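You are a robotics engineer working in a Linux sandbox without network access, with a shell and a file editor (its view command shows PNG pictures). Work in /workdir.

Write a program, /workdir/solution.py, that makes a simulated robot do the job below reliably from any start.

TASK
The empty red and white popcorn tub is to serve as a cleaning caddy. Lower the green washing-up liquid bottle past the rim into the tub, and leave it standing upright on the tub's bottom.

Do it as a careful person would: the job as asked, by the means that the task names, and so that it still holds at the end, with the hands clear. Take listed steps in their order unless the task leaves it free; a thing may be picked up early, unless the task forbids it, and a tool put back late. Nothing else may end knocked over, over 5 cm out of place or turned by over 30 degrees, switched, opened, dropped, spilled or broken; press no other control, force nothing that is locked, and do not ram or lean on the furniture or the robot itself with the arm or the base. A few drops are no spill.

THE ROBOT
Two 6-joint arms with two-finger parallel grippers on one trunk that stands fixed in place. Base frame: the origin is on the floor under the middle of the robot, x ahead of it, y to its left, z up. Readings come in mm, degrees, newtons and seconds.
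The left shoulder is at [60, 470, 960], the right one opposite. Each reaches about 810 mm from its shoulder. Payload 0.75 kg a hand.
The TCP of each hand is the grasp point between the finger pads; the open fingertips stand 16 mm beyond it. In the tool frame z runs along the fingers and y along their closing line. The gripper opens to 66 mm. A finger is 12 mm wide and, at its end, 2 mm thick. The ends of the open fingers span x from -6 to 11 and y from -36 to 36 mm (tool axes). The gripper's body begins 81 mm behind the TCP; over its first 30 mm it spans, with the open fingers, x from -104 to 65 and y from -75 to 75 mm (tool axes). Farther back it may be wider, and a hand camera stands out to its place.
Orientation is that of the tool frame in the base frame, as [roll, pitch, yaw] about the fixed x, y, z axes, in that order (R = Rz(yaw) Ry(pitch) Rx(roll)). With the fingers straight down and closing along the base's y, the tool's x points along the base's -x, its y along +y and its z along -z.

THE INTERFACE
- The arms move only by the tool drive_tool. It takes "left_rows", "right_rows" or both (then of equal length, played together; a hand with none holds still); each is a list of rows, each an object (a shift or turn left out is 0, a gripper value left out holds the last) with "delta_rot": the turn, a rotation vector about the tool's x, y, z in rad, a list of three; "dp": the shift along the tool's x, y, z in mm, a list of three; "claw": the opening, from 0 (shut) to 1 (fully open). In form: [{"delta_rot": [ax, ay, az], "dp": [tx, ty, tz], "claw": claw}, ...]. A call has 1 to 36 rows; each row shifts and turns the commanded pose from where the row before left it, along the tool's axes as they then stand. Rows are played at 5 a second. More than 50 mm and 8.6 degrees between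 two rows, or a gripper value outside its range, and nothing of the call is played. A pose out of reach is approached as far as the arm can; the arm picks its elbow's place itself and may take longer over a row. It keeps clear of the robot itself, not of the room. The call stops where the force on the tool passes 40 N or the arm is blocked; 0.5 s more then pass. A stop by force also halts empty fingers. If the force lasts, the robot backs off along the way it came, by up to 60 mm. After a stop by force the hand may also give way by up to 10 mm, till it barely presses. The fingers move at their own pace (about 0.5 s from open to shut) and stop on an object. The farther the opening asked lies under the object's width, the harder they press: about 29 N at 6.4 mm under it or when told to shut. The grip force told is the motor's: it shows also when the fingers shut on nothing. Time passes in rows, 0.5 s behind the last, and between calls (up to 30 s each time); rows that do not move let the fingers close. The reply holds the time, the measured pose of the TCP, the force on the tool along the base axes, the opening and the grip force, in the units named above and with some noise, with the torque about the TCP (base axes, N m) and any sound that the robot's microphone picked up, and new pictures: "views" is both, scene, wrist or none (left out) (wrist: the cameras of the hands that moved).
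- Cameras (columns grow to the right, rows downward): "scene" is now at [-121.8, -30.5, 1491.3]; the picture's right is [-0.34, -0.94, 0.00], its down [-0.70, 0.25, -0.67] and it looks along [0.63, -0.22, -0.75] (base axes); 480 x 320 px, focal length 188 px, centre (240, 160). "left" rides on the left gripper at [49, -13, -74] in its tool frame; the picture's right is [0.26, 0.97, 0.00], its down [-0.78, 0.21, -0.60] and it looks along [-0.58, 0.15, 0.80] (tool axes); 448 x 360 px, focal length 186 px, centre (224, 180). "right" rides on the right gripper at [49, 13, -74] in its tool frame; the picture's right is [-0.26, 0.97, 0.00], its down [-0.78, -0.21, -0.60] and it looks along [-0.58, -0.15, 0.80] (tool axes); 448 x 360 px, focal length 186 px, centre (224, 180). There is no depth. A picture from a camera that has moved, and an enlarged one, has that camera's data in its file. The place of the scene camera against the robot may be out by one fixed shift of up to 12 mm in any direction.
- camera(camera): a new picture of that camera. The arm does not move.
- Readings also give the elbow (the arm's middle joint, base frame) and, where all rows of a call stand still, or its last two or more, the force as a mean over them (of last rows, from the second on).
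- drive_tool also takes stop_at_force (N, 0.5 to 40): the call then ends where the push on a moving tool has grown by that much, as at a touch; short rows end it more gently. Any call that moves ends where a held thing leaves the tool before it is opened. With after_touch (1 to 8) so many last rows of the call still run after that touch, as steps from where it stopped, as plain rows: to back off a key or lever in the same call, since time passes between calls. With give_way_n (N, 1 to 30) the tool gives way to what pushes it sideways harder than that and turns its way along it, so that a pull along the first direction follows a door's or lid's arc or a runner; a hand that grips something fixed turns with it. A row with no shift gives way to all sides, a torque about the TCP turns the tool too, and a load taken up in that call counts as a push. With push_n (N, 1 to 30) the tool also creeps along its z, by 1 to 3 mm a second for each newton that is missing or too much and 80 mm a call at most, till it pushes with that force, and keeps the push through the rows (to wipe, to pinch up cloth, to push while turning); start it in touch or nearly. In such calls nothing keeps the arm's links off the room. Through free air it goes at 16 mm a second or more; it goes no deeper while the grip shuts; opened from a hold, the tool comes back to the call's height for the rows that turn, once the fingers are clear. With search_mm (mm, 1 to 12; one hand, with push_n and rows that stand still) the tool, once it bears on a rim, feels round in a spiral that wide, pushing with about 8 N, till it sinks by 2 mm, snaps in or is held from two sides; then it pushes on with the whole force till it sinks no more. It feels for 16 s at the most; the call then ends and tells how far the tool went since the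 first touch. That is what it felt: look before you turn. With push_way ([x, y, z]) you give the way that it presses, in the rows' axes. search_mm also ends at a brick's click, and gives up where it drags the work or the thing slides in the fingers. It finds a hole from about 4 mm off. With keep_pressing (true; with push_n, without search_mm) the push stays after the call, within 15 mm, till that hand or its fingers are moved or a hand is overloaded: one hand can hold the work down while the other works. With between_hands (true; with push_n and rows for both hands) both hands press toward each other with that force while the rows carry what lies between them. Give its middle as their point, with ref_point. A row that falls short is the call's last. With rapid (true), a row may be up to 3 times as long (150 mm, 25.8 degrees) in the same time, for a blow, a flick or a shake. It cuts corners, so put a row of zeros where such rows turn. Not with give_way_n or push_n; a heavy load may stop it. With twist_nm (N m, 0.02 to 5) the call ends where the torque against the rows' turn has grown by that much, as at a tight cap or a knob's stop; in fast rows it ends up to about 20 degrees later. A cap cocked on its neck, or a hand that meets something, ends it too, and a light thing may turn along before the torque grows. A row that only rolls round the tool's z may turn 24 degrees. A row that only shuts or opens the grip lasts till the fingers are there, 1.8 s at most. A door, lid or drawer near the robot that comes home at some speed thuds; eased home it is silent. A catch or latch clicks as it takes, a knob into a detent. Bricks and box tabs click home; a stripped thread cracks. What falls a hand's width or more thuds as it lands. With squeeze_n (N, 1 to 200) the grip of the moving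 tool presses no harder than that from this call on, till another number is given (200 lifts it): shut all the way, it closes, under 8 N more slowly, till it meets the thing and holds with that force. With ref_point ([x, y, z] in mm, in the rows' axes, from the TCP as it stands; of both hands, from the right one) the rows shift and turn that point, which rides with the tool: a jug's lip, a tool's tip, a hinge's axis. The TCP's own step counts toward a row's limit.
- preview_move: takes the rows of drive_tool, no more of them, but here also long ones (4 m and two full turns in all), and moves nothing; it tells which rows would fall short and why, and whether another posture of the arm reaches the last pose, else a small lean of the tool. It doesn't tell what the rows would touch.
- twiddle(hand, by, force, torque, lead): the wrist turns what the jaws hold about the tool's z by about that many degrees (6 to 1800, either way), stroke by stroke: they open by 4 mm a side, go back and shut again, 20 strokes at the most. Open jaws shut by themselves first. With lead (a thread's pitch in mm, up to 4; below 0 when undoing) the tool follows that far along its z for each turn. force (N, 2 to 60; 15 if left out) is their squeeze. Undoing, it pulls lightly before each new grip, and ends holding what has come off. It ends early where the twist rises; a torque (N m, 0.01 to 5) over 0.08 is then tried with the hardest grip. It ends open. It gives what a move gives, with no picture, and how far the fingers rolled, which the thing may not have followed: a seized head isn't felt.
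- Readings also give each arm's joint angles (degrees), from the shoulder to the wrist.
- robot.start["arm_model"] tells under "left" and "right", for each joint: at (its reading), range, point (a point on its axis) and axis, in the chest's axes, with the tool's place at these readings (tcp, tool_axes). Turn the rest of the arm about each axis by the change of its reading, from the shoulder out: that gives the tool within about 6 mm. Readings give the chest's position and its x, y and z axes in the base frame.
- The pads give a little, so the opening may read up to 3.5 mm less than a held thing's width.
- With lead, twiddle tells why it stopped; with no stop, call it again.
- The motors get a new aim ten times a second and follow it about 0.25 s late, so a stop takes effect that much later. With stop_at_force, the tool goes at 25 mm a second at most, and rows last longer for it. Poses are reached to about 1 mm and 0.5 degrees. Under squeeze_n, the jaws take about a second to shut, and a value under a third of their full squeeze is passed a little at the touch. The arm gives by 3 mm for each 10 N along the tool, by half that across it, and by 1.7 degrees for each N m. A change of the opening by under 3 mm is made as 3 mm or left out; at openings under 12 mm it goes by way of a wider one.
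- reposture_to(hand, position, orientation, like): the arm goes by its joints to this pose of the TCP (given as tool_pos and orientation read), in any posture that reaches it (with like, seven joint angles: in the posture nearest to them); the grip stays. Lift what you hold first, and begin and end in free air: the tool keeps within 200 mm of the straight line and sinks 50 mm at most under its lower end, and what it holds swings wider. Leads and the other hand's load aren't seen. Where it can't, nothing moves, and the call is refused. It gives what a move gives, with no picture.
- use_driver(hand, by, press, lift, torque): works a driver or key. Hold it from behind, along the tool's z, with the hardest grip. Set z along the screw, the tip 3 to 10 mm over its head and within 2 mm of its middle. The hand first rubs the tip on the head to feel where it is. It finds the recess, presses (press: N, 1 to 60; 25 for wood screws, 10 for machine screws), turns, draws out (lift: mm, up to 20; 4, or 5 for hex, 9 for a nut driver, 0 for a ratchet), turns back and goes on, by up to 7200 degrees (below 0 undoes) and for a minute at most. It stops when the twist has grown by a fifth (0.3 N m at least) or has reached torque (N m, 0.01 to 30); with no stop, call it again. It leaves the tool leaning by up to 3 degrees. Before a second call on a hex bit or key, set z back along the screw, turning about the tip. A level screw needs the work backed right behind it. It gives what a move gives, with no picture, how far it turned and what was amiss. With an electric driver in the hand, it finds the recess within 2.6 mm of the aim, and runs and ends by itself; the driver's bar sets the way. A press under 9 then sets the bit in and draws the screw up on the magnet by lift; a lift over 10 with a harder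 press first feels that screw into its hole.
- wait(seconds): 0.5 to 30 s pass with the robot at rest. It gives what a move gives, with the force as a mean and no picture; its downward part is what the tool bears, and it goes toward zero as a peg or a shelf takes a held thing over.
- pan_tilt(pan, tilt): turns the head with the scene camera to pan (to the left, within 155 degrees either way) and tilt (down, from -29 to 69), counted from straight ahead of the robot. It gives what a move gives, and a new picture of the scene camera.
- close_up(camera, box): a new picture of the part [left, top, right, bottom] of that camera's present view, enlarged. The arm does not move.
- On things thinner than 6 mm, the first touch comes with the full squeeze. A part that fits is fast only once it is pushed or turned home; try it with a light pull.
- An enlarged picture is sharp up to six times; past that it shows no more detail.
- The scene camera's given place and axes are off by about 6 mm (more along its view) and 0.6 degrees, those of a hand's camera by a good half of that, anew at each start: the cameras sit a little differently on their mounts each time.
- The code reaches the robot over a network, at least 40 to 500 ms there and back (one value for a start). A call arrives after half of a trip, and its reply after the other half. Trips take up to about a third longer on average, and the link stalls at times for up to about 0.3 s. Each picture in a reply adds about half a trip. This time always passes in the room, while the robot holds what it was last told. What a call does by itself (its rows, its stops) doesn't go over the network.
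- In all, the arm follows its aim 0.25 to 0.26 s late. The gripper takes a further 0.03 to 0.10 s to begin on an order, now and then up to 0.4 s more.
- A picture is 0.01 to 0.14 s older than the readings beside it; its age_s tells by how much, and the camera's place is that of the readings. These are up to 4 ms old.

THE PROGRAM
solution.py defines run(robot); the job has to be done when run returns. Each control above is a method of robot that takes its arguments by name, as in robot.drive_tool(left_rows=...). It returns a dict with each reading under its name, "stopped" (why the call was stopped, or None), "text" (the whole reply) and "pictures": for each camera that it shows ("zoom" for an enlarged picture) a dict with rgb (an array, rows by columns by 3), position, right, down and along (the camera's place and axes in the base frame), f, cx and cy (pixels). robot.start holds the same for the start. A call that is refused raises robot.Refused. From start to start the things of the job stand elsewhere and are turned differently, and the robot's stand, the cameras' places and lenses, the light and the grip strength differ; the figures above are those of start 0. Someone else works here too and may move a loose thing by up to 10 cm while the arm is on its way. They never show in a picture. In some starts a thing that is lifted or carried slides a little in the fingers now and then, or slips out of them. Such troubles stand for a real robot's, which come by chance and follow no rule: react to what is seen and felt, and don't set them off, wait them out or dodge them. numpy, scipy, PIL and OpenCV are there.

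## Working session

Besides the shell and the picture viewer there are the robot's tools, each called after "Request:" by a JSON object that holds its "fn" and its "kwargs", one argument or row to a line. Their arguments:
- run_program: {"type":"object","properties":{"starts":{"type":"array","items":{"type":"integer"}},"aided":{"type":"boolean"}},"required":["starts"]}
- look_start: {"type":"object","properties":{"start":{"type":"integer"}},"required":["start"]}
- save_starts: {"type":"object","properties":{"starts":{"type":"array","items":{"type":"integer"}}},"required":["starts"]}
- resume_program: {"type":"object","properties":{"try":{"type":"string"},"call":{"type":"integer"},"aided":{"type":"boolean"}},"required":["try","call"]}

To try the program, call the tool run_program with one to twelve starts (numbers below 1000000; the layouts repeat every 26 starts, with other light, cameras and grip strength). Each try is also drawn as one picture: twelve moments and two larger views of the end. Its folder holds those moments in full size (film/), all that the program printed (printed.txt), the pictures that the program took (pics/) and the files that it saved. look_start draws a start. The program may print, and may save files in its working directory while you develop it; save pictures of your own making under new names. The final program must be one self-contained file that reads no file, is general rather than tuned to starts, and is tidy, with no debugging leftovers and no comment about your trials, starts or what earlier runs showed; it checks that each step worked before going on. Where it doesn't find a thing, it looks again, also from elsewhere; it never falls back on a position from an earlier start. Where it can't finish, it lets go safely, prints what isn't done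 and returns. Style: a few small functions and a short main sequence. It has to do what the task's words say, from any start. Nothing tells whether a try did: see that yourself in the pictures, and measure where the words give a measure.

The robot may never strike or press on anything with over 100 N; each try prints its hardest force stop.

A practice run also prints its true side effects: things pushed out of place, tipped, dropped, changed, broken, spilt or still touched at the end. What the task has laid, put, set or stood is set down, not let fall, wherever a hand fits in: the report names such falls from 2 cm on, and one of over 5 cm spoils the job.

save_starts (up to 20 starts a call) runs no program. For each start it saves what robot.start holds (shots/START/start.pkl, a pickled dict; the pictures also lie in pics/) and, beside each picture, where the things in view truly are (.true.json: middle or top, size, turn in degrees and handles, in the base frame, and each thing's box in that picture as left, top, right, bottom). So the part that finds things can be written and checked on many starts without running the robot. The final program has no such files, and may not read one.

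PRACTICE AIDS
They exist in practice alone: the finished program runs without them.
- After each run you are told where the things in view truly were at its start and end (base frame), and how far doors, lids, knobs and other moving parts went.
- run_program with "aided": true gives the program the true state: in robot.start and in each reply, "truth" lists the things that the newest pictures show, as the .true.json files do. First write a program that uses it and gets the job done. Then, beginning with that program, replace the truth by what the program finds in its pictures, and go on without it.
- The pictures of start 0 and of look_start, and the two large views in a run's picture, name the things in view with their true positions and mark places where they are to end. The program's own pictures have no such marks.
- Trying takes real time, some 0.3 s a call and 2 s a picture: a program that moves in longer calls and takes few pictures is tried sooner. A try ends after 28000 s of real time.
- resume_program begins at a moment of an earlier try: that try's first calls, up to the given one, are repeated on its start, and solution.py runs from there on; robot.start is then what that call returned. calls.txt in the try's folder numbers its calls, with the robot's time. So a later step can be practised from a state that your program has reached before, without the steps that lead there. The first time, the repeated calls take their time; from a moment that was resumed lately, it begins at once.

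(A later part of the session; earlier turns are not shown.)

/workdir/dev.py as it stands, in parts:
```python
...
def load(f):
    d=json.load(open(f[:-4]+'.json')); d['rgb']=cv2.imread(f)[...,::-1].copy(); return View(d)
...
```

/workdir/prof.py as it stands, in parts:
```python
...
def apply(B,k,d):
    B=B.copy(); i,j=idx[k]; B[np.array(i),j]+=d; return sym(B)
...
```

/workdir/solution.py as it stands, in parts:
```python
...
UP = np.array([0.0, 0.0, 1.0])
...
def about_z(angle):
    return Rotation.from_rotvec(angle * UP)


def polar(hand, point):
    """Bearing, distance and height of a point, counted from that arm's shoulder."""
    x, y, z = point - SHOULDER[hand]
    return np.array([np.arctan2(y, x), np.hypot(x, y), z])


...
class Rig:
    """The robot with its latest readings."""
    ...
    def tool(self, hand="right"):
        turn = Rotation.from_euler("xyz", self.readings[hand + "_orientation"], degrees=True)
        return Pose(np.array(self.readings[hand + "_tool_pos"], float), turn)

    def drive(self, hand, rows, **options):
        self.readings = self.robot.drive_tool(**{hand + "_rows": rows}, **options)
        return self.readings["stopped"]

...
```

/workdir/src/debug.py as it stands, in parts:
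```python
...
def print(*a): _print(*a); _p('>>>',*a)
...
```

Request:
{"fn": "run_program", "kwargs": {
  "starts": [0,1,2,5,6,7,8,10,12],
  "aided": true
}}

```text
start 0: the program ran to its end; ended at 59 s after 53 calls; force stops 0; side effects: none; picture: runs/011_start0/film.png
truly, at the start (base frame, mm): washing-up liquid middle [446.0, -256.0, 809.0], turned -140.0 degrees; maraca middle [484.0, -564.0, 999.0], turned -81.0 degrees; lamp pull chain middle [518.0, 135.0, 954.0], slid to -0.0 (shut 0.0, open 20.0); table lamp shade middle [522.0, 169.0, 1117.0], turned to -0.0 degrees (shut 0.0, open 360.0); table lamp middle [522.0, 153.0, 935.0], turned -90.0 degrees; popcorn tub middle [505.0, -72.0, 765.0], turned -175.0 degrees; ceramic cactus ornament middle [485.0, -521.0, 710.0], turned -90.0 degrees; tall glass middle [462.0, -660.0, 750.0], turned -90.0 degrees; colouring book middle [532.0, -557.0, 1288.0], turned -90.0 degrees; colouring book cover middle [532.0, -557.0, 1293.0], turned to -0.0 degrees (shut 0.0, open 175.0); potted cactus middle [632.0, -692.0, 1034.0], turned -90.0 degrees; picture frame middle [597.0, -655.0, 740.0], turned -114.0 degrees; top chest drawer middle [472.0, -12.0, 563.0], slid to 0.0 (shut 0.0, open 190.0)
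truly, at the end (base frame, mm): washing-up liquid middle [502.0, -66.0, 816.0], turned -127.0 degrees; maraca middle [484.0, -564.0, 999.0], turned -81.0 degrees; lamp pull chain middle [518.0, 135.0, 954.0], slid to -0.0 (shut 0.0, open 20.0); table lamp shade middle [522.0, 169.0, 1117.0], turned to -0.0 degrees (shut 0.0, open 360.0); table lamp middle [522.0, 153.0, 935.0], turned -90.0 degrees; maraca middle [562.0, -667.0, 999.0], turned -88.0 degrees; ceramic cactus ornament middle [485.0, -521.0, 710.0], turned -90.0 degrees; colouring book middle [532.0, -557.0, 1288.0], turned -90.0 degrees; colouring book cover middle [532.0, -557.0, 1293.0], turned to -0.0 degrees (shut 0.0, open 175.0); popcorn tub middle [505.0, -72.0, 765.0], turned -175.0 degrees
truly, parts that move: lamp pull chain slides from 0 (shut) to 20 (open) mm: -0 at the start, -0 to -0 on the way, -0 at the end; table lamp shade turns from 0 (shut) to 360 (open) degrees: -0 at the start, -0 to -0 on the way, -0 at the end; colouring book cover turns from 0 (shut) to 175 (open) degrees: -0 at the start, -0 to -0 on the way, -0 at the end; top chest drawer slides from 0 (shut) to 190 (open) mm: 0 at the start, 0 to 0 on the way, 0 at the end
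done

start 1: the program ran to its end; ended at 70 s after 51 calls; force stops 0; side effects: none; picture: runs/011_start1/film.png
truly, at the start (base frame, mm): washing-up liquid middle [506.0, -257.0, 809.0], turned -83.0 degrees; maraca middle [534.0, -564.0, 999.0], turned -81.0 degrees; lamp pull chain middle [568.0, 135.0, 954.0], slid to -0.0 (shut 0.0, open 20.0); maraca middle [612.0, -667.0, 999.0], turned -88.0 degrees; popcorn tub middle [519.0, -71.0, 765.0], turned 72.0 degrees; table lamp middle [572.0, 153.0, 935.0], turned -90.0 degrees; table lamp shade middle [572.0, 169.0, 1117.0], turned to -0.0 degrees (shut 0.0, open 360.0); colouring book middle [582.0, -557.0, 1288.0], turned -90.0 degrees; colouring book cover middle [582.0, -557.0, 1293.0], turned to -0.0 degrees (shut 0.0, open 175.0); ceramic cactus ornament middle [535.0, -521.0, 710.0], turned -90.0 degrees; potted cactus middle [682.0, -692.0, 1034.0], turned -90.0 degrees; tall glass middle [512.0, -660.0, 750.0], turned -90.0 degrees
truly, at the end (base frame, mm): washing-up liquid middle [521.0, -71.0, 816.0], turned -66.0 degrees; maraca middle [534.0, -564.0, 999.0], turned -81.0 degrees; table lamp shade middle [572.0, 169.0, 1117.0], turned to -0.0 degrees (shut 0.0, open 360.0); table lamp middle [572.0, 153.0, 935.0], turned -90.0 degrees; maraca middle [612.0, -667.0, 999.0], turned -88.0 degrees; ceramic cactus ornament middle [535.0, -521.0, 710.0], turned -90.0 degrees
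truly, parts that move: lamp pull chain slides from 0 (shut) to 20 (open) mm: -0 at the start, -0 to -0 on the way, -0 at the end; table lamp shade turns from 0 (shut) to 360 (open) degrees: -0 at the start, -0 to -0 on the way, -0 at the end; colouring book cover turns from 0 (shut) to 175 (open) degrees: -0 at the start, -0 to -0 on the way, -0 at the end; top chest drawer slides from 0 (shut) to 190 (open) mm: 0 at the start, 0 to 0 on the way, 0 at the end
done

start 2: the program ran to its end; ended at 40 s after 41 calls; force stops 3, the hardest at 40 N; side effects: washing up liquid is still touched; picture: runs/011_start2/film.png
truly, at the start (base frame, mm): washing-up liquid middle [552.0, -138.0, 809.0], turned 172.0 degrees; maraca middle [584.0, -464.0, 999.0], turned -81.0 degrees; lamp pull chain middle [618.0, 235.0, 954.0], slid to -0.0 (shut 0.0, open 20.0); popcorn tub middle [550.0, 34.0, 765.0], turned -97.0 degrees; table lamp shade middle [622.0, 269.0, 1117.0], turned to -0.0 degrees (shut 0.0, open 360.0); table lamp middle [622.0, 253.0, 935.0], turned -90.0 degrees; maraca middle [662.0, -567.0, 999.0], turned -88.0 degrees; colouring book middle [632.0, -457.0, 1288.0], turned -90.0 degrees; colouring book cover middle [632.0, -457.0, 1293.0], turned to -0.0 degrees (shut 0.0, open 175.0)
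truly, at the end (base frame, mm): washing-up liquid middle [534.0, 23.0, 885.0], turned -178.0 degrees; lamp pull chain middle [618.0, 235.0, 954.0], slid to -0.0 (shut 0.0, open 20.0); popcorn tub middle [550.0, 34.0, 765.0], turned -97.0 degrees; table lamp shade middle [622.0, 269.0, 1117.0], turned to -0.0 degrees (shut 0.0, open 360.0); table lamp middle [622.0, 253.0, 935.0], turned -90.0 degrees; top chest drawer middle [572.0, 88.0, 563.0], slid to 0.0 (shut 0.0, open 190.0); maraca middle [584.0, -464.0, 999.0], turned -81.0 degrees
truly, parts that move: lamp pull chain slides from 0 (shut) to 20 (open) mm: -0 at the start, -0 to -0 on the way, -0 at the end; table lamp shade turns from 0 (shut) to 360 (open) degrees: -0 at the start, -0 to -0 on the way, -0 at the end; colouring book cover turns from 0 (shut) to 175 (open) degrees: -0 at the start, -0 to -0 on the way, -0 at the end; top chest drawer slides from 0 (shut) to 190 (open) mm: 0 at the start, 0 to 0 on the way, 0 at the end
Not done: the bottle does not come over the middle of the tub

start 5: the program ran to its end; ended at 54 s after 47 calls; force stops 0; side effects: none; picture: runs/011_start5/film.png
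truly, at the start (base frame, mm): washing-up liquid middle [485.0, -173.0, 809.0], turned 31.0 degrees; lamp pull chain middle [568.0, 235.0, 954.0], slid to -0.0 (shut 0.0, open 20.0); table lamp middle [572.0, 253.0, 935.0], turned -90.0 degrees; table lamp shade middle [572.0, 270.0, 1117.0], turned to -0.0 degrees (shut 0.0, open 360.0); maraca middle [534.0, -464.0, 999.0], turned -81.0 degrees; popcorn tub middle [535.0, 47.0, 765.0], turned -156.0 degrees; maraca middle [612.0, -567.0, 999.0], turned -88.0 degrees; colouring book middle [582.0, -457.0, 1288.0], turned -90.0 degrees; top chest drawer middle [522.0, 88.0, 563.0], slid to 0.0 (shut 0.0, open 190.0); colouring book cover middle [582.0, -457.0, 1293.0], turned to -0.0 degrees (shut 0.0, open 175.0); ceramic cactus ornament middle [535.0, -421.0, 710.0], turned -90.0 degrees
truly, at the end (base frame, mm): washing-up liquid middle [538.0, 45.0, 815.0], turned 46.0 degrees; maraca middle [534.0, -464.0, 999.0], turned -81.0 degrees; table lamp shade middle [572.0, 270.0, 1117.0], turned to -0.0 degrees (shut 0.0, open 360.0); table lamp middle [572.0, 253.0, 935.0], turned -90.0 degrees; maraca middle [612.0, -567.0, 999.0], turned -88.0 degrees; popcorn tub middle [535.0, 47.0, 765.0], turned -156.0 degrees; colouring book middle [582.0, -457.0, 1288.0], turned -90.0 degrees; ceramic cactus ornament middle [535.0, -421.0, 710.0], turned -90.0 degrees; colouring book cover middle [582.0, -457.0, 1293.0], turned to -0.0 degrees (shut 0.0, open 175.0); drinking straw middle [521.0, -561.0, 763.0], turned -90.0 degrees; tall glass middle [512.0, -560.0, 750.0], turned -90.0 degrees
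truly, parts that move: lamp pull chain slides from 0 (shut) to 20 (open) mm: -0 at the start, -0 to -0 on the way, -0 at the end; table lamp shade turns from 0 (shut) to 360 (open) degrees: -0 at the start, -0 to -0 on the way, -0 at the end; top chest drawer slides from 0 (shut) to 190 (open) mm: 0 at the start, 0 to 0 on the way, 0 at the end; colouring book cover turns from 0 (shut) to 175 (open) degrees: -0 at the start, -0 to -0 on the way, -0 at the end
done

start 6: the program ran to its end; ended at 50 s after 43 calls; force stops 3, the hardest at 40 N; side effects: washing up liquid is still touched; picture: runs/011_start6/film.png
truly, at the start (base frame, mm): washing-up liquid middle [551.0, -204.0, 809.0], turned 177.0 degrees; maraca middle [584.0, -514.0, 999.0], turned -81.0 degrees; lamp pull chain middle [618.0, 185.0, 954.0], slid to -0.0 (shut 0.0, open 20.0); popcorn tub middle [563.0, 2.0, 765.0], turned -88.0 degrees; table lamp shade middle [622.0, 219.0, 1117.0], turned to -0.0 degrees (shut 0.0, open 360.0); table lamp middle [622.0, 203.0, 935.0], turned -90.0 degrees; ceramic cactus ornament middle [585.0, -471.0, 710.0], turned -90.0 degrees
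truly, at the end (base frame, mm): washing-up liquid middle [557.0, -2.0, 939.0], turned -169.0 degrees; lamp pull chain middle [618.0, 185.0, 954.0], slid to -0.0 (shut 0.0, open 20.0); table lamp shade middle [622.0, 219.0, 1117.0], turned to -0.0 degrees (shut 0.0, open 360.0); popcorn tub middle [563.0, 2.0, 765.0], turned -88.0 degrees; table lamp middle [622.0, 203.0, 935.0], turned -90.0 degrees
truly, parts that move: lamp pull chain slides from 0 (shut) to 20 (open) mm: -0 at the start, -0 to -0 on the way, -0 at the end; table lamp shade turns from 0 (shut) to 360 (open) degrees: -0 at the start, -0 to -0 on the way, -0 at the end; colouring book cover turns from 0 (shut) to 175 (open) degrees: -0 at the start, -0 to -0 on the way, -0 at the end; top chest drawer slides from 0 (shut) to 190 (open) mm: 0 at the start, 0 to 0 on the way, 0 at the end
Not done: the bottle does not come over the middle of the tub

start 7: the program ran to its end; ended at 60 s after 46 calls; force stops 0; side effects: washing up liquid is still touched; picture: runs/011_start7/film.png
truly, at the start (base frame, mm): washing-up liquid middle [419.0, -141.0, 809.0], turned -2.0 degrees; popcorn tub top [467.0, 19.0, 703.0], turned 4.0 degrees; lamp pull chain middle [518.0, 185.0, 954.0], slid to -0.0 (shut 0.0, open 20.0); table lamp shade middle [522.0, 220.0, 1117.0], turned to -0.0 degrees (shut 0.0, open 360.0); maraca middle [484.0, -514.0, 999.0], turned -81.0 degrees; table lamp middle [522.0, 203.0, 935.0], turned -90.0 degrees; popcorn tub middle [467.0, 19.0, 765.0], turned 4.0 degrees; maraca middle [562.0, -617.0, 999.0], turned -88.0 degrees; ceramic cactus ornament middle [485.0, -471.0, 710.0], turned -90.0 degrees; colouring book middle [532.0, -507.0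, 1288.0], turned -90.0 degrees; colouring book cover middle [532.0, -507.0, 1293.0], turned to -0.0 degrees (shut 0.0, open 175.0)
truly, at the end (base frame, mm): washing-up liquid middle [457.0, 21.0, 816.0], turned 6.0 degrees; popcorn tub middle [467.0, 19.0, 765.0], turned 4.0 degrees; lamp pull chain middle [518.0, 185.0, 954.0], slid to -0.0 (shut 0.0, open 20.0); table lamp middle [522.0, 203.0, 935.0], turned -90.0 degrees; table lamp shade middle [522.0, 220.0, 1117.0], turned to -0.0 degrees (shut 0.0, open 360.0); top chest drawer middle [472.0, 38.0, 563.0], slid to 0.0 (shut 0.0, open 190.0)
truly, parts that move: lamp pull chain slides from 0 (shut) to 20 (open) mm: -0 at the start, -0 to -0 on the way, -0 at the end; table lamp shade turns from 0 (shut) to 360 (open) degrees: -0 at the start, -0 to -0 on the way, -0 at the end; colouring book cover turns from 0 (shut) to 175 (open) degrees: -0 at the start, -0 to -0 on the way, -0 at the end; top chest drawer slides from 0 (shut) to 190 (open) mm: 0 at the start, 0 to 0 on the way, 0 at the end
Not done: the tub is no longer where it was seen

start 8: the program ran to its end; ended at 64 s after 69 calls; force stops 0; side effects: none; picture: runs/011_start8/film.png
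truly, at the start (base frame, mm): washing-up liquid middle [564.0, -203.0, 809.0], turned -116.0 degrees; popcorn tub top [513.0, -16.0, 703.0], turned -66.0 degrees; lamp pull chain middle [568.0, 185.0, 954.0], slid to -0.0 (shut 0.0, open 20.0); table lamp shade middle [572.0, 220.0, 1117.0], turned to -0.0 degrees (shut 0.0, open 360.0); maraca middle [534.0, -514.0, 999.0], turned -81.0 degrees; popcorn tub middle [513.0, -16.0, 765.0], turned -66.0 degrees; table lamp middle [572.0, 203.0, 935.0], turned -90.0 degrees; ceramic cactus ornament middle [535.0, -471.0, 710.0], turned -90.0 degrees; colouring book middle [582.0, -507.0, 1288.0], turned -90.0 degrees
truly, at the end (base frame, mm): washing-up liquid middle [508.0, -2.0, 816.0], turned -100.0 degrees; maraca middle [534.0, -514.0, 999.0], turned -81.0 degrees; table lamp shade middle [572.0, 220.0, 1117.0], turned to -0.0 degrees (shut 0.0, open 360.0); table lamp middle [572.0, 203.0, 935.0], turned -90.0 degrees; maraca middle [612.0, -617.0, 999.0], turned -88.0 degrees; popcorn tub middle [513.0, -16.0, 765.0], turned -66.0 degrees; ceramic cactus ornament middle [535.0, -471.0, 710.0], turned -90.0 degrees; colouring book middle [582.0, -507.0, 1288.0], turned -90.0 degrees; colouring book cover middle [582.0, -507.0, 1293.0], turned to -0.0 degrees (shut 0.0, open 175.0); drinking straw middle [521.0, -611.0, 763.0], turned -90.0 degrees
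truly, parts that move: lamp pull chain slides from 0 (shut) to 20 (open) mm: -0 at the start, -0 to -0 on the way, -0 at the end; table lamp shade turns from 0 (shut) to 360 (open) degrees: -0 at the start, -0 to -0 on the way, -0 at the end; colouring book cover turns from 0 (shut) to 175 (open) degrees: -0 at the start, -0 to -0 on the way, -0 at the end; top chest drawer slides from 0 (shut) to 190 (open) mm: 0 at the start, 0 to 0 on the way, 0 at the end
done

start 10: the program ran to its end; ended at 121 s after 100 calls; force stops 0; side effects: none; picture: runs/011_start10/film.png
truly, at the start (base frame, mm): washing-up liquid middle [552.0, -190.0, 809.0], turned -26.0 degrees; lamp pull chain middle [568.0, 185.0, 954.0], slid to -0.0 (shut 0.0, open 20.0); table lamp shade middle [572.0, 219.0, 1117.0], turned to -0.0 degrees (shut 0.0, open 360.0); table lamp middle [572.0, 203.0, 935.0], turned -90.0 degrees; popcorn tub middle [520.0, 6.0, 765.0], turned 172.0 degrees; ceramic cactus ornament middle [535.0, -471.0, 710.0], turned -90.0 degrees; maraca middle [612.0, -617.0, 999.0], turned -88.0 degrees
truly, at the end (base frame, mm): washing-up liquid middle [512.0, 9.0, 816.0], turned -7.0 degrees; maraca middle [534.0, -514.0, 999.0], turned -81.0 degrees; lamp pull chain middle [568.0, 185.0, 954.0], slid to -0.0 (shut 0.0, open 20.0); table lamp shade middle [572.0, 219.0, 1117.0], turned to -0.0 degrees (shut 0.0, open 360.0); table lamp middle [572.0, 203.0, 935.0], turned -90.0 degrees; maraca middle [612.0, -617.0, 999.0], turned -88.0 degrees; popcorn tub middle [520.0, 6.0, 765.0], turned 172.0 degrees; colouring book middle [582.0, -507.0, 1288.0], turned -90.0 degrees; colouring book cover middle [582.0, -507.0, 1293.0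], turned to -0.0 degrees (shut 0.0, open 175.0); ceramic cactus ornament middle [535.0, -471.0, 710.0], turned -90.0 degrees
truly, parts that move: lamp pull chain slides from 0 (shut) to 20 (open) mm: -0 at the start, -0 to -0 on the way, -0 at the end; table lamp shade turns from 0 (shut) to 360 (open) degrees: -0 at the start, -0 to -0 on the way, -0 at the end; colouring book cover turns from 0 (shut) to 175 (open) degrees: -0 at the start, -0 to -0 on the way, -0 at the end; top chest drawer slides from 0 (shut) to 190 (open) mm: 0 at the start, 0 to 0 on the way, 0 at the end
Not done: the fingers do not hold the bottle's collar
Not done: the fingers do not hold the bottle's collar
done

start 12: the program ran to its end; ended at 56 s after 45 calls; force stops 0; side effects: washing up liquid is still touched; picture: runs/011_start12/film.png
truly, at the start (base frame, mm): washing-up liquid middle [578.0, -175.0, 810.0], turned -106.0 degrees; lamp pull chain middle [568.0, 235.0, 954.0], slid to -0.0 (shut 0.0, open 20.0); maraca middle [534.0, -464.0, 999.0], turned -81.0 degrees; table lamp middle [572.0, 253.0, 935.0], turned -90.0 degrees; table lamp shade middle [572.0, 269.0, 1117.0], turned to -0.0 degrees (shut 0.0, open 360.0); popcorn tub middle [540.0, 10.0, 765.0], turned 4.0 degrees; maraca middle [612.0, -567.0, 999.0], turned -88.0 degrees; top chest drawer middle [522.0, 88.0, 563.0], slid to 0.0 (shut 0.0, open 190.0); ceramic cactus ornament middle [535.0, -421.0, 710.0], turned -90.0 degrees; colouring book middle [582.0, -457.0, 1288.0], turned -90.0 degrees; colouring book cover middle [582.0, -457.0, 1293.0], turned to -0.0 degrees (shut 0.0, open 175.0)
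truly, at the end (base frame, mm): washing-up liquid middle [530.0, 18.0, 895.0], turned -94.0 degrees; lamp pull chain middle [568.0, 235.0, 954.0], slid to -0.0 (shut 0.0, open 20.0); popcorn tub middle [540.0, 10.0, 765.0], turned 4.0 degrees; table lamp shade middle [572.0, 269.0, 1117.0], turned to -0.0 degrees (shut 0.0, open 360.0); table lamp middle [572.0, 253.0, 935.0], turned -90.0 degrees; top chest drawer middle [522.0, 88.0, 563.0], slid to 0.0 (shut 0.0, open 190.0); maraca middle [534.0, -464.0, 999.0], turned -81.0 degrees
truly, parts that move: lamp pull chain slides from 0 (shut) to 20 (open) mm: -0 at the start, -0 to -0 on the way, -0 at the end; table lamp shade turns from 0 (shut) to 360 (open) degrees: -0 at the start, -0 to -0 on the way, -0 at the end; top chest drawer slides from 0 (shut) to 190 (open) mm: 0 at the start, 0 to 0 on the way, 0 at the end; colouring book cover turns from 0 (shut) to 175 (open) degrees: -0 at the start, -0 to -0 on the way, -0 at the end; picture book cover turns from 0 (shut) to 175 (open) degrees: -0 at the start, -0 to -0 on the way, -0 at the end
Not done: the tub is no longer where it was seen
```

```bash
cd /workdir && for s in 2 6; do echo == $s; cut -c1-250 runs/011_start$s/debug.txt | tail -n +8; done
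```

```text
== 2
  #15 t17 n7 p [ 495.6 -178.3  919.1] j [ -0.5 -44.5   0.5] F [-9.8 -5.9  5.5] gap 66.0 
   fit w 1 0.94 [ 558.1 -156.   820.1] tilt 0.4 | err [  6.1 -18.   11.1] tilt 0
  #17 t18 n1 p [ 501.9 -191.   920.4] j [ -0.4 -46.4   0.3] F [ 6.7  5.  -1.4] gap 66.0 
   fit w 1 0.94 [ 558.7 -156.4  820. ] tilt 0.6 | err [  6.7 -18.4  11. ] tilt 0
  #19 t19 n4 p [ 527.9 -176.5  912.6] j [  0.1 -44.2  -0.1] F [-10.9  -6.5   3.5] gap 66.0 
  #20 t20 n1 p [ 531.5 -173.8  908.1] j [ -0.1 -43.6   0. ] F [-10.1  -5.9   3.7] gap 66.0 
   fit w 1 0.95 [ 556.7 -155.   818.4] tilt 1.0 | err [  4.7 -17.    9.4] tilt 0
  #22 t22 n3 p [ 556.1 -158.1  907.8] j [  0.2 -39.7  -0.1] F [-11.9  -7.8   4.2] gap 66.0 
  #23 t22 n1 p [ 555.7 -156.1  906.5] j [  0.  -39.6  -0.1] F [-12.3  -8.3   4.5] gap 66.0 
   fit w 1 0.96 [ 557.2 -152.6  818.3] tilt 1.6 | err [  5.2 -14.6   9.3] tilt 0
  #25 t24 n1 p [ 555.1 -155.2  905.9] j [  0.2 -39.7  -0.4] F [-10.2  -7.1   5.4] gap 29.8 
  #26 t27 n12 p [ 557.  -154.7 1040. ] j [  0.  -12.1  -0.2] F [  1.6  -1.8 -16.7] gap 29.4 
  #27 t28 n3 p [ 552.7 -156.9 1076.3] j [ -0.6 -11.9   0.9] F [  1.2   1.1 -14.4] gap 29.4 
  #28 t31 n14 p [ 552.3   35.2 1089.8] j [ 3.3 -1.5 -4.9] F [-19.3 -17.3  -9. ] gap 29.4 
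  #29 t32 n2 p [ 553.    39.9 1066.8] j [ 7.6 -1.  -7.7] F [-8.9 -7.2 -3.7] gap 29.4 
  #30 t33 n1 p [ 552.8   40.4 1063.6] j [ 8.9 -0.8 -8.9] F [0.7 0.2 0.3] gap 29.4 
   fit p 1 0.67 [550.2  41.6 760.9] tilt 0.2 | err [ 0.2  7.6 -4.1] tilt 0
   fit p 1 0.62 [530.2  22.6 748.2] tilt 6.7 | err [-19.8 -11.4 -16.8] tilt 0
   fit w 2 0.72 [553.9  61.6 961.2] tilt 3.7 | err [ 0.9  6.6 -4.8] tilt 3
   MEAS foot [ 10.   23.1 155.5] relerr [ 0.6 -1.2 -0.7] tilt 3.7 3
  #33 t35 n2 p [ 546.4   26.1 1008.8] j [-4.2 -2.   4.8] F [-11.8 -14.1  -3.2] gap 29.4 stopped in row 2 (right hand): the force on the tool passed its limit at 40 N (the readings are from after the stop); the commanded pose is now the measured one
   fit p 1 0.71 [550.7  41.6 760.7] tilt 0.2 | err [ 0.7  7.6 -4.3] tilt 0
   fit p 1 0.61 [530.1  22.7 748.4] tilt 7.0 | err [-19.9 -11.3 -16.6] tilt 0
   fit w 2 0.63 [543.   39.6 906.6] tilt 2.6 | err [ 2.   6.6 -5.4] tilt 3
   MEAS foot [ -9.5  -7.  101. ] relerr [ 1.1 -1.1 -1.1] tilt 2.6 3
  #36 t37 n5 p [ 545.1   26.1 1005.9] j [ 4.4 -1.8 -4.4] F [-4.3 -3.3 -2.5] gap 29.4 stopped in row 5 (right hand): the force on the tool passed its limit at 40 N (the readings are from after the stop); the commanded pose is now the measured one
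   fit p 1 0.72 [550.3  41.7 760.9] tilt 0.3 | err [ 0.3  7.7 -4.1] tilt 0
   fit p 1 0.59 [529.9  23.  748.6] tilt 7.0 | err [-20.1 -11.  -16.4] tilt 0
   fit w 2 0.61 [541.9  37.3 903.8] tilt 4.2 | err [ 2.9  5.3 -5.2] tilt 3
   MEAS foot [ -7.9 -13.   98.2] relerr [ 2.5 -2.7 -1.1] tilt 4.2 3
  #39 t39 n5 p [543.1  15.2 982.2] j [-1.3 -6.   3.6] F [-14.4 -15.   -5.1] gap 29.4 stopped in row 5 (right hand): the force on the tool passed its limit at 40 N (the readings are from after the stop); the commanded pose is now the measured one
   fit p 1 0.69 [551.1  41.9 760.3] tilt 0.2 | err [ 1.1  7.9 -4.7] tilt 0
   fit p 1 0.59 [530.5  22.1 747.7] tilt 6.4 | err [-19.5 -11.9 -17.3] tilt 0
   fit w 2 0.60 [536.5  28.8 879.8] tilt 3.1 | err [ 2.5  5.8 -5.2] tilt 4
   MEAS foot [-18.5 -18.   74.7] relerr [ 1.2 -2.3 -0.5] tilt 3.1 4
>>> Not done: the bottle does not come over the middle of the tub
== 6
  #15 t19 n7 p [ 488.  -237.1  919.3] j [  0.2 -48.3   0.1] F [-10.4  -7.6   6.8] gap 66.0 
  #16 t20 n1 p [ 490.6 -234.1  923. ] j [  0.  -48.7  -0.1] F [-8.2 -6.6  5. ] gap 66.0 
   fit w 1 0.95 [ 548.  -198.   821.3] tilt 1.3 | err [-3.   6.  12.3] tilt 0
  #18 t22 n4 p [ 518.3 -214.7  915.6] j [ -0.1 -47.6   0. ] F [-11.7  -7.7   4.2] gap 66.0 
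  #19 t22 n1 p [ 519.3 -214.2  909.2] j [  0.2 -47.5  -0.4] F [-11.6  -7.3   5.8] gap 66.0 
   fit w 1 0.92 [ 548.4 -198.5  820.6] tilt 1.4 | err [-2.6  5.5 11.6] tilt 0
  #21 t24 n4 p [ 545.4 -199.8  909.2] j [  0.3 -43.3  -0.2] F [-13.3  -6.9   4.7] gap 66.0 
   fit w 1 0.95 [ 549.3 -198.8  819.9] tilt 1.9 | err [-1.7  5.2 10.9] tilt 0
  #23 t26 n1 p [ 545.7 -199.5  907.8] j [ -0.1 -43.5   0.4] F [-12.2  -7.    3.8] gap 29.1 
  #24 t30 n12 p [ 547.2 -197.8 1043.1] j [  0.1 -13.7  -0.5] F [  1.   -1.  -18.6] gap 29.1 
  #25 t31 n3 p [ 542.8 -198.7 1077.9] j [  0.4 -13.5  -0.4] F [  3.    0.5 -14. ] gap 29.1 
  #26 t34 n14 p [ 561.7   -2.  1101.2] j [  9.   -2.4 -10.3] F [-22.2 -15.3  -8.6] gap 29.1 
  #27 t36 n3 p [ 565.3    1.9 1074.9] j [ 5.  -2.3 -5.1] F [-13.7 -11.1  -5. ] gap 29.1 
  #28 t37 n1 p [ 566.4    0.6 1073.1] j [-1.  -2.2  1.2] F [3.9 4.5 2.9] gap 29.1 
   fit p 1 0.67 [567.5  -2.9 770.3] tilt 0.5 | err [ 4.5 -4.9  5.3] tilt 0
   fit p 1 0.73 [565.5  11.1 761.7] tilt 1.8 | err [ 2.5  9.1 -3.3] tilt 0
   fit w 2 0.77 [583.3  -6.3 976.4] tilt 2.9 | err [ 7.3 -6.3  3.4] tilt 3
   MEAS foot [ 19.2   0.4 161.3] relerr [ 2.5 -1.9 -1.9] tilt 2.9 3
  #31 t39 n2 p [ 554.6    1.2 1041.1] j [-3.1 -2.7  3.1] F [21.5 22.2 -6.6] gap 29.1 
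  #32 t40 n3 p [ 551.8    2.7 1038.1] j [-5.1 -2.7  4.8] F [-1.5 -1.3 -2. ] gap 29.1 stopped in row 3 (right hand): the force on the tool passed its limit at 40 N (the readings are from after the stop); the commanded pose is now the measured one
   fit p 1 0.59 [568.4  -3.  769.8] tilt 0.4 | err [ 5.4 -5.   4.8] tilt 0
   fit p 1 0.68 [566.   11.1 761.3] tilt 1.5 | err [ 3.   9.1 -3.7] tilt 0
   fit w 2 0.71 [564.   -8.9 941.7] tilt 0.9 | err [ 7.  -5.9  3.7] tilt 1
   MEAS foot [ -4.7  -8.  126.9] relerr [ 1.4 -1.4 -1.1] tilt 0.9 1
  #35 t43 n3 p [ 551.8    2.7 1038.6] j [-3.3 -2.8  3.1] F [14.5 14.4 -9.6] gap 29.1 
  #36 t44 n3 p [ 551.     3.7 1038.1] j [ 2.  -2.7 -2.3] F [ 0.8  3.  -1.6] gap 29.1 stopped in row 3 (right hand): the force on the tool passed its limit at 40 N (the readings are from after the stop); the commanded pose is now the measured one
   fit p 1 0.66 [567.9  -2.8 770.1] tilt 0.4 | err [ 4.9 -4.8  5.1] tilt 0
   fit p 1 0.68 [565.1  11.7 761.8] tilt 2.1 | err [ 2.1  9.7 -3.2] tilt 0
   fit w 2 0.73 [560.6  -7.7 942.4] tilt 0.5 | err [ 4.6 -6.7  4.4] tilt 1
   MEAS foot [ -7.   -6.3 127.3] relerr [-0.4 -2.4 -0.7] tilt 0.5 1
  #39 t46 n3 p [ 551.2    3.2 1037.7] j [-0.3 -2.5  0.2] F [  2.6   3.1 -15.3] gap 29.1 
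  #40 t48 n3 p [ 551.9    2.9 1040. ] j [-0.3 -3.1  0.4] F [ 23.2  23.  -21.5] gap 29.1 
  #41 t49 n3 p [ 552.1    2.7 1039.3] j [-3.9 -3.   4. ] F [ 0.7 -1.1 -1.4] gap 29.1 stopped in row 3 (right hand): the force on the tool passed its limit at 40 N (the readings are from after the stop); the commanded pose is now the measured one
   fit p 1 0.64 [567.4  -2.9 770.6] tilt 0.5 | err [ 4.4 -4.9  5.6] tilt 0
   fit p 1 0.68 [565.5  11.3 761.6] tilt 1.6 | err [ 2.5  9.3 -3.4] tilt 0
   fit w 2 0.71 [564.1  -8.2 943.5] tilt 0.2 | err [ 7.1 -6.2  4.5] tilt 1
   MEAS foot [ -3.9  -6.  127.9] relerr [ 2.5 -1.8 -1.1] tilt 0.2 1
>>> Not done: the bottle does not come over the middle of the tub
```

```bash
cd /workdir && cut -c1-220 runs/011_start10/debug.txt | head -70; tail -8 runs/011_start7/debug.txt | cut -c1-200;  tail -8 runs/011_start12/debug.txt | cut -c1-200
```

```text
  #2 t3 n3 p [ 284.1 -223.6 1016.6] j [-0.1 82.  47.8] F [ 9.2 10.1  2.4] gap 66.0 
  #3 t4 n4 p [ 280.2 -340.4 1022.2] j [ 0.  82.7 30.4] F [9.8 5.8 3.2] gap 66.0 
   fit p 1 0.68 [512.3  18.6 774.6] tilt 1.2 | err [-7.7 12.6  9.6] tilt 0
   fit p 1 0.82 [512.4  19.1 773.9] tilt 1.1 | err [-7.6 13.1  8.9] tilt 0
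   fit w 1 0.67 [ 540.6 -176.2  820. ] tilt 0.4 | err [-11.4  13.8  11. ] tilt 0
  #13 t16 n12 p [ 417.3 -249.7  984.9] j [-0.9 16.5  0.8] F [0.5 2.6 6.9] gap 66.0 
   fit w 1 0.86 [ 554.3 -204.2  794.2] tilt 0.6 | err [  2.3 -14.2 -14.8] tilt 0
  #15 t18 n2 p [ 432.4 -268.3  954.4] j [-0.7 10.8  0.9] F [3.1 1.1 7.1] gap 66.0 
   fit w 1 0.85 [ 556.9 -204.3  792.8] tilt 1.9 | err [  4.9 -14.3 -16.2] tilt 0
  #17 t20 n7 p [ 492.3 -238.7  888.9] j [ -0.8 -53.3   0.6] F [-8.7 -4.1  6.7] gap 66.0 
  #18 t21 n1 p [ 499.3 -238.   894.7] j [  0.5 -53.6  -0.4] F [-8.  -6.5  6.7] gap 66.0 
   fit w 1 0.90 [ 567.5 -205.6  797.8] tilt 3.1 | err [ 15.5 -15.6 -11.2] tilt 0
  #20 t23 n1 p [ 508.4 -234.3  899.6] j [  0.3 -51.7  -0.5] F [-10.2  -3.6   1.2] gap 66.0 
   fit w 1 0.91 [ 567.6 -205.   798.2] tilt 3.3 | err [ 15.6 -15.  -10.8] tilt 0
  #22 t25 n5 p [ 543.8 -216.7  890.9] j [ -0.3 -47.6   0.1] F [-12.1  -3.5   5. ] gap 66.0 
  #23 t26 n1 p [ 544.8 -218.3  887.2] j [  0.2 -48.6   0.1] F [-5.7 -3.4  6.3] gap 66.0 
   fit w 1 0.93 [ 567.8 -204.1  800.5] tilt 3.0 | err [ 15.8 -14.1  -8.5] tilt 0
  #25 t28 n4 p [ 570.8 -202.   887.9] j [  0.1 -44.6   0. ] F [-12.8  -6.3   4.7] gap 66.0 
   fit w 1 0.96 [ 568.8 -202.7  802.4] tilt 2.8 | err [ 16.8 -12.7  -6.6] tilt 0
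  #27 t30 n1 p [ 570.6 -200.7  886.7] j [  0.1 -44.1  -0.2] F [-9.7 -6.   4.4] gap 26.3 
  #28 t32 n12 p [ 571.2 -200.1  962.5] j [  0.2 -29.5  -0.2] F [-2.   0.  -0.3] gap 0.0 stopped in row 7 (right hand): the held thing left the tool; the commanded pose is now the measured one
>>> Not done: the fingers do not hold the bottle's collar
  #29 t34 n2 p [ 571.2 -200.1  962.5] j [  0.2 -29.5  -0.1] F [-1.4 -0.6  0. ] gap 66.0 
  #30 t37 n10 p [ 528.9 -222.8 1040.2] j [  0.8 -14.   -0.8] F [14.   6.4 -3.8] gap 66.0 
  #31 t39 n10 p [ 279.6 -341.1 1026.3] j [ 0.2 52.9 -1.1] F [9.1 4.7 4.8] gap 66.0 
   fit p 1 0.68 [513.   18.6 774. ] tilt 1.4 | err [-7.  12.6  9. ] tilt 0
   fit p 1 0.82 [512.4  19.1 774. ] tilt 1.2 | err [-7.6 13.1  9. ] tilt 0
   fit w 1 0.63 [ 534.1 -170.5  819.2] tilt 0.3 | err [-10.9  13.5   9.2] tilt 0
  #39 t47 n7 p [ 410.7 -250.4  976.7] j [-0.3 16.9  0.6] F [-10.2  -7.   -1.6] gap 66.0 
   fit w 1 0.84 [ 548.5 -197.1  793.8] tilt 0.3 | err [  3.5 -13.1 -16.2] tilt 0
  #41 t49 n2 p [ 429.8 -259.4  958.2] j [-2.5 10.   2.9] F [1.3 1.6 7.4] gap 66.0 
   fit w 1 0.90 [ 550.3 -199.2  793.9] tilt 0.5 | err [  5.3 -15.2 -16.1] tilt 0
  #43 t51 n7 p [ 485.5 -233.2  891.3] j [ -1.  -53.4   0.3] F [-9.7 -4.8  7.3] gap 66.0 
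  #44 t52 n1 p [ 490.9 -234.1  895.3] j [  0.  -53.8   0.2] F [-7.9 -4.8  3.1] gap 66.0 
   fit w 1 0.93 [ 560.8 -199.6  797.1] tilt 2.6 | err [ 15.8 -15.6 -12.9] tilt 0
  #46 t54 n1 p [ 503.6 -230.7  902.4] j [ -0.1 -51.7   0. ] F [-9.7 -4.3  3.1] gap 66.0 
   fit w 1 0.92 [ 560.7 -198.7  798.6] tilt 3.3 | err [ 15.7 -14.7 -11.4] tilt 0
  #48 t56 n5 p [ 536.9 -212.   888.4] j [  0.  -49.4   0. ] F [-11.7  -5.9   5. ] gap 66.0 
   fit w 1 0.93 [ 560.9 -197.8  800.5] tilt 3.1 | err [ 15.9 -13.8  -9.5] tilt 0
  #50 t58 n4 p [ 565.5 -196.2  888.6] j [  0.1 -44.   -0.3] F [-10.6  -6.9   4.9] gap 66.0 
   fit w 1 0.97 [ 561.4 -196.7  802.6] tilt 2.9 | err [ 16.4 -12.7  -7.4] tilt 0
  #52 t60 n1 p [ 565.2 -195.4  887.5] j [  0.1 -43.5  -0.5] F [-10.6  -5.5   3.4] gap 25.7 
  #53 t62 n12 p [ 565.4 -196.5  970.9] j [  0.9 -28.1  -0.6] F [-2.7  0.9 -0.5] gap 0.0 stopped in row 8 (right hand): the held thing left the tool; the commanded pose is now the measured one
>>> Not done: the fingers do not hold the bottle's collar
  #54 t64 n2 p [ 565.8 -196.4  972. ] j [  0.9 -28.4  -0.6] F [0.7 0.3 1.3] gap 65.9 
  #55 t67 n10 p [ 523.4 -217.9 1050.9] j [ -1.1 -11.5   0.8] F [13.6  7.4 -3.7] gap 65.9 
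  #56 t70 n10 p [ 281.1 -340.2 1025.4] j [ 0.3 52.5 -0.2] F [9.6 3.2 4.9] gap 65.9 
   fit p 1 0.71 [512.3  18.6 774.5] tilt 1.3 | err [-7.7 12.6  9.5] tilt 0
   fit p 1 0.80 [512.5  19.1 773.9] tilt 1.2 | err [-7.5 13.1  8.9] tilt 0
   fit w 1 0.60 [ 533.8 -174.7  818.3] tilt 0.6 | err [-9.2 13.3  8.3] tilt 0
  #64 t77 n7 p [ 408.5 -253.3  974.9] j [-1.7 16.1  1.7] F [-9.7 -5.6 -1.6] gap 65.9 
   fit w 1 0.85 [ 547.4 -201.8  793.8] tilt 0.8 | err [  4.4 -13.8 -16.2] tilt 0
  #66 t78 n2 p [ 427.1 -264.8  958.3] j [ 2.  10.4 -2.2] F [1.  2.3 7.5] gap 65.9 
   fit w 1 0.89 [ 548.7 -201.3  793.1] tilt 0.7 | err [  5.7 -13.3 -16.9] tilt 0
  #68 t81 n7 p [ 485.8 -236.3  892.2] j [ -0.3 -53.6   0. ] F [-9.2 -4.5  7.1] gap 65.9 
   fit w 1 0.93 [ 557.9 -204.4  796.9] tilt 3.0 | err [ 14.9 -16.4 -13.1] tilt 0
  #70 t82 n1 p [ 500.5 -235.7  900.3] j [  0.2 -53.1  -0.2] F [-11.2  -5.3   6.3] gap 65.9 
   fit w 1 0.93 [ 558.7 -203.7  798.5] tilt 3.6 | err [ 15.7 -15.7 -11.5] tilt 0
  #72 t85 n5 p [ 535.7 -216.6  886.8] j [  0.2 -49.5  -0.1] F [-12.5  -3.7   5.1] gap 65.9 
   fit w 1 0.94 [ 558.5 -202.7  800.3] tilt 3.5 | err [ 15.5 -14.7  -9.7] tilt 0
  #74 t87 n4 p [ 564.3 -200.5  890.3] j [  0.2 -44.2   0. ] F [-11.7  -5.6   5.7] gap 65.9 
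   fit w 1 0.97 [ 560.2 -200.9  802.8] tilt 2.9 | err [ 17.2 -12.9  -7.2] tilt 0
  #76 t88 n1 p [ 564.7 -199.5  889.7] j [  0.3 -44.2  -0.3] F [-8.6 -4.1  4.5] gap 25.5 
  #77 t92 n12 p [ 564.7 -199.9 1023.3] j [  1.  -16.7  -0.9] F [  0.   -0.8 -15.8] gap 24.6 
  #78 t93 n3 p [ 563.4 -198.5 1061.7] j [ -1.6 -15.5   1.7] F [ -1.3   1.3 -16.3] gap 24.6 
  #79 t97 n15 p [ 513.8   14.7 1096.2] j [ 6.5 -5.3 -7.8] F [-17.1 -15.4  -8.5] gap 24.6 
  #80 t98 n2 p [ 512.6   20.1 1075.1] j [ 1.4 -4.7 -1.7] F [-11.7 -11.7  -6. ] gap 23.7 
   fit p 1 0.64 [512.7  18.9 773.9] tilt 0.3 | err [-7.3 12.9  8.9] tilt 0
   fit p 1 0.73 [504.2  -3.9 763.7] tilt 3.2 | err [-15.8  -9.9  -1.3] tilt 0
   fit w 2 0.78 [488.3  24.7 997. ] tilt 3.0 | err [-3.7 10.7  6. ] tilt 3
  #41 t54 n2 p [435.6  39.2 925.8] j [ -0.3 -31.1   0.3] F [1.2 2.3 1.7] gap 27.3 
   fit p 1 0.49 [466.4  16.6 765.3] tilt 0.3 | err [-0.6 -2.4  0.3] tilt 0
   fit p 1 0.54 [465.2  47.8 748. ] tilt 5.9 | err [ -1.8  28.8 -17. ] tilt 0
   fit w 2 0.80 [456.1  18.1 837.7] tilt 1.8 | err [-1.9 -2.9  0.7] tilt 2
   MEAS foot [-6.9  3.3 27.5] relerr [-1.3 -0.1  0.4] tilt 1.8 2
  #44 t59 n21 p [433.7  40.7 904.9] j [  0.  -34.5   0.1] F [-4.  -3.9 -0.4] gap 27.3 stopped in row 15 (right hand): the force on the tool changed by as much as was asked; the commanded pose now lies
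   fit p 1 0.38 | true [467.0, 19.0, 765.0]
>>> Not done: the tub is no longer where it was seen
   fit p 1 0.46 [529.7  11.8 777.3] tilt 0.2 | err [-10.3   1.8  12.3] tilt 0
   fit p 1 0.58 [537.9   9.7 772. ] tilt 0.5 | err [-2.1 -0.3  7. ] tilt 0
   fit w 2 0.80 [524.4  12.6 987.8] tilt 0.4 | err [-12.6   1.6  10.8] tilt 0
   MEAS foot [ -5.5   0.  165.5] relerr [-2.5 -0.2 -1.5] tilt 0.4 0
  #42 t54 n6 p [550.8   8.4 987.2] j [ -1.6 -15.1   6.8] F [1.5 3.2 2. ] gap 27.4 
  #43 t55 n1 p [549.2   4.6 977.9] j [  1.2 -15.6   3.9] F [3.9 2.1 1.4] gap 27.4 
   fit p 1 0.39 | true [540.0, 10.0, 765.0]
>>> Not done: the tub is no longer where it was seen
```

```bash
cd /workdir && ls runs/011_start6 runs/011_start6/film; sed -n 24,45p runs/011_start6/calls.txt | cut -c1-400; python3 - <<'E'
import pickle,numpy as np
np.set_printoptions(precision=2,suppress=True,linewidth=200)
s=pickle.load(open('shots/6/start.pkl','rb'))
m=s['arm_model']['right']
print(m)
E
```

```text
runs/011_start6:
calls.txt
debug.txt
film
film.png
log.pkl
pics
printed.txt
solution.py

runs/011_start6/film:
00_0s.png
01_7s.png
02_9s.png
03_12s.png
04_19s.png
05_24s.png
06_24s.png
07_31s.png
08_37s.png
09_43s.png
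10_48s.png
11_50s.png
24 29.5 s drive_tool
25 30.8 s drive_tool
26 34.4 s drive_tool
27 35.8 s drive_tool
28 36.9 s drive_tool
29 37.1 s close_up
30 37.4 s close_up
31 39.1 s drive_tool
32 40.3 s drive_tool
33 40.6 s close_up
34 40.9 s close_up
35 42.6 s drive_tool
36 44.1 s drive_tool
37 44.4 s close_up
38 44.7 s close_up
39 46.4 s drive_tool
40 47.7 s drive_tool
41 48.9 s drive_tool
42 49.1 s close_up
43 49.4 s close_up
{'at': [33.07, 1.46, 0.0, 95.63, 0.06, 83.61, 33.02], 'range': [[-175.0, 175.0], [-104.0, 70.0], [0.0, 0.0], [2.0, 178.0], [-175.0, 175.0], [-105.0, 126.0], [-175.0, 175.0]], 'point': [[60.0, -470.0, -48.1], [60.0, -470.0, 0.0], [60.0, -470.0, 0.0], [116.3, -433.3, 298.4], [282.6, -325.0, 273.7], [365.8, -270.9, 261.3], [364.6, -271.5, 156.6]], 'axis': [[0.0, 0.0, 1.0], [-0.5457, 0.838, 0.0], [0.0, 0.0, 0.0], [-0.5457, 0.838, 0.0], [0.8316, 0.5415, -0.1235], [-0.5456, 0.838, 0.001], [-0.0108, -0.0059, -0.9999]], 'slides': [False, False, False, False, False, False, False], 'tcp': [363.7, -272.0, 61.6], 'tool_axes': [[-1.0, 0.0, 0.01], [0.0, 1.0, -0.0059], [-0.01, -0.0059, -0.9999]]}
```

View /workdir/runs/011_start6/film.png

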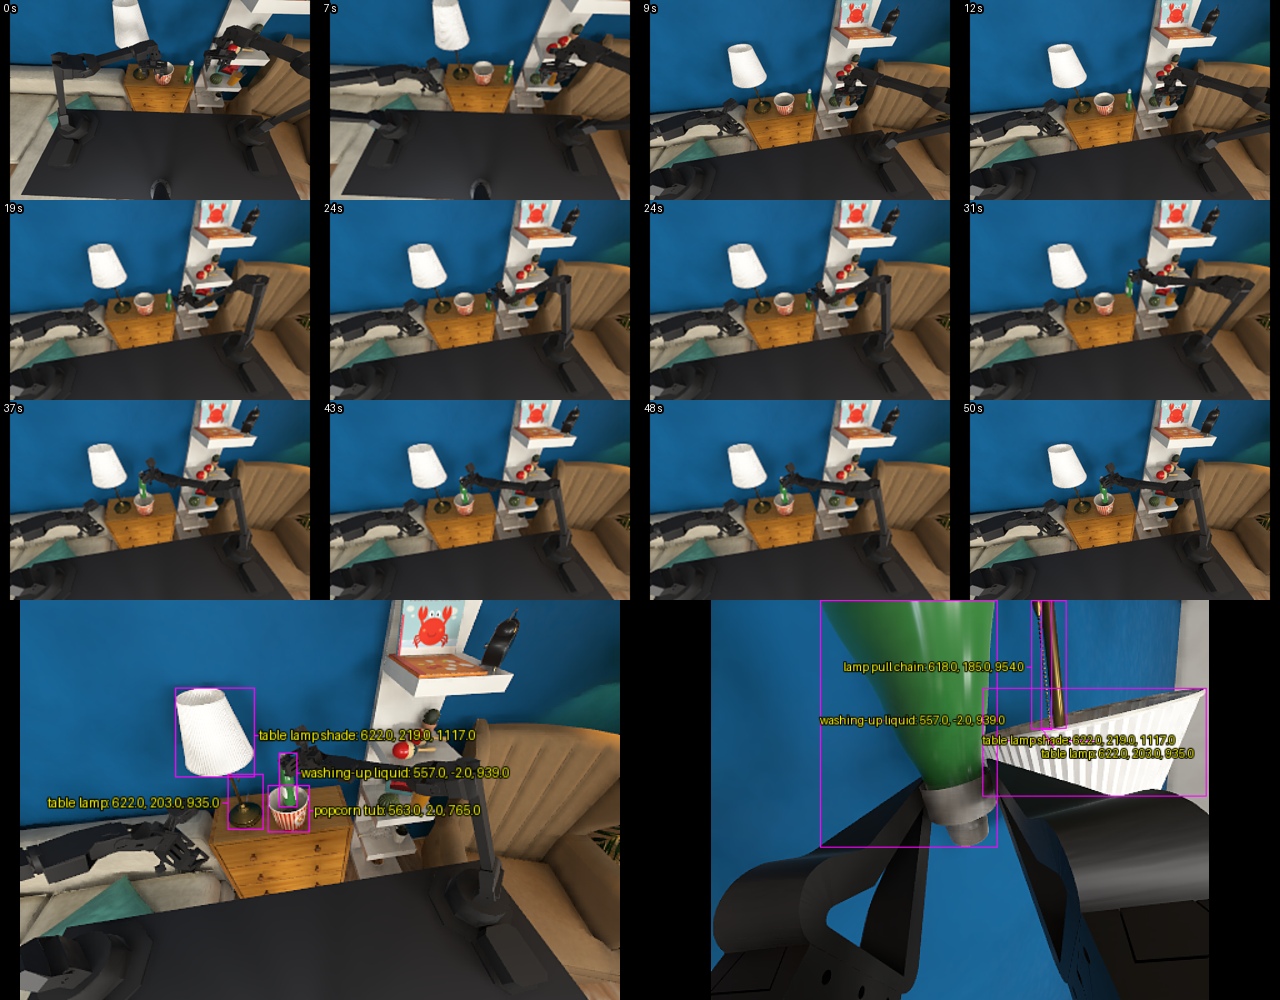

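```bash
cd /workdir && cat > src/exp.py <<'E'
np.set_printoptions(precision=1,suppress=True,linewidth=200)
def run(robot):
    rig=Rig(robot)
    def show(tag):
        r=rig.readings; p=polar('right',rig.tool().place); F=about_z(-p[0]).apply(r['right_contact_force'])
        pit=np.degrees(np.arcsin(-rig.tool().turn.apply(UP)[2]))
        print(tag,'r %.1f z %.1f pitch %.1f'%(p[1],p[2],pit),'j',np.array(r['right_joint angles'])[[1,3,5]],'F',F[[0,2]],(r['stopped'] or '')[:20])
    def step(dr,dz,n=1):
        t=rig.tool(); b=polar('right',t.place)[0]
        d=t.turn.inv().apply(about_z(b).apply([dr,0,dz]))/n
        rig.drive('right',[{'dp':d.tolist()}]*n); show(f'{dr:+d} {dz:+d}')
    show('start')
    for i in range(5): step(0,15,2)
    for i in range(3): step(0,-15,2)
    for i in range(6): step(-6,0)
    for i in range(3): step(8,0)
E
python3 - <<'E'
s=''.join(open(f'/workdir/src/{f}.py').read()+'\n' for f in ('head','vision','things','rig','exp'))
open('/workdir/solution.py','w').write(s)
E
```

```text
(no output)
```

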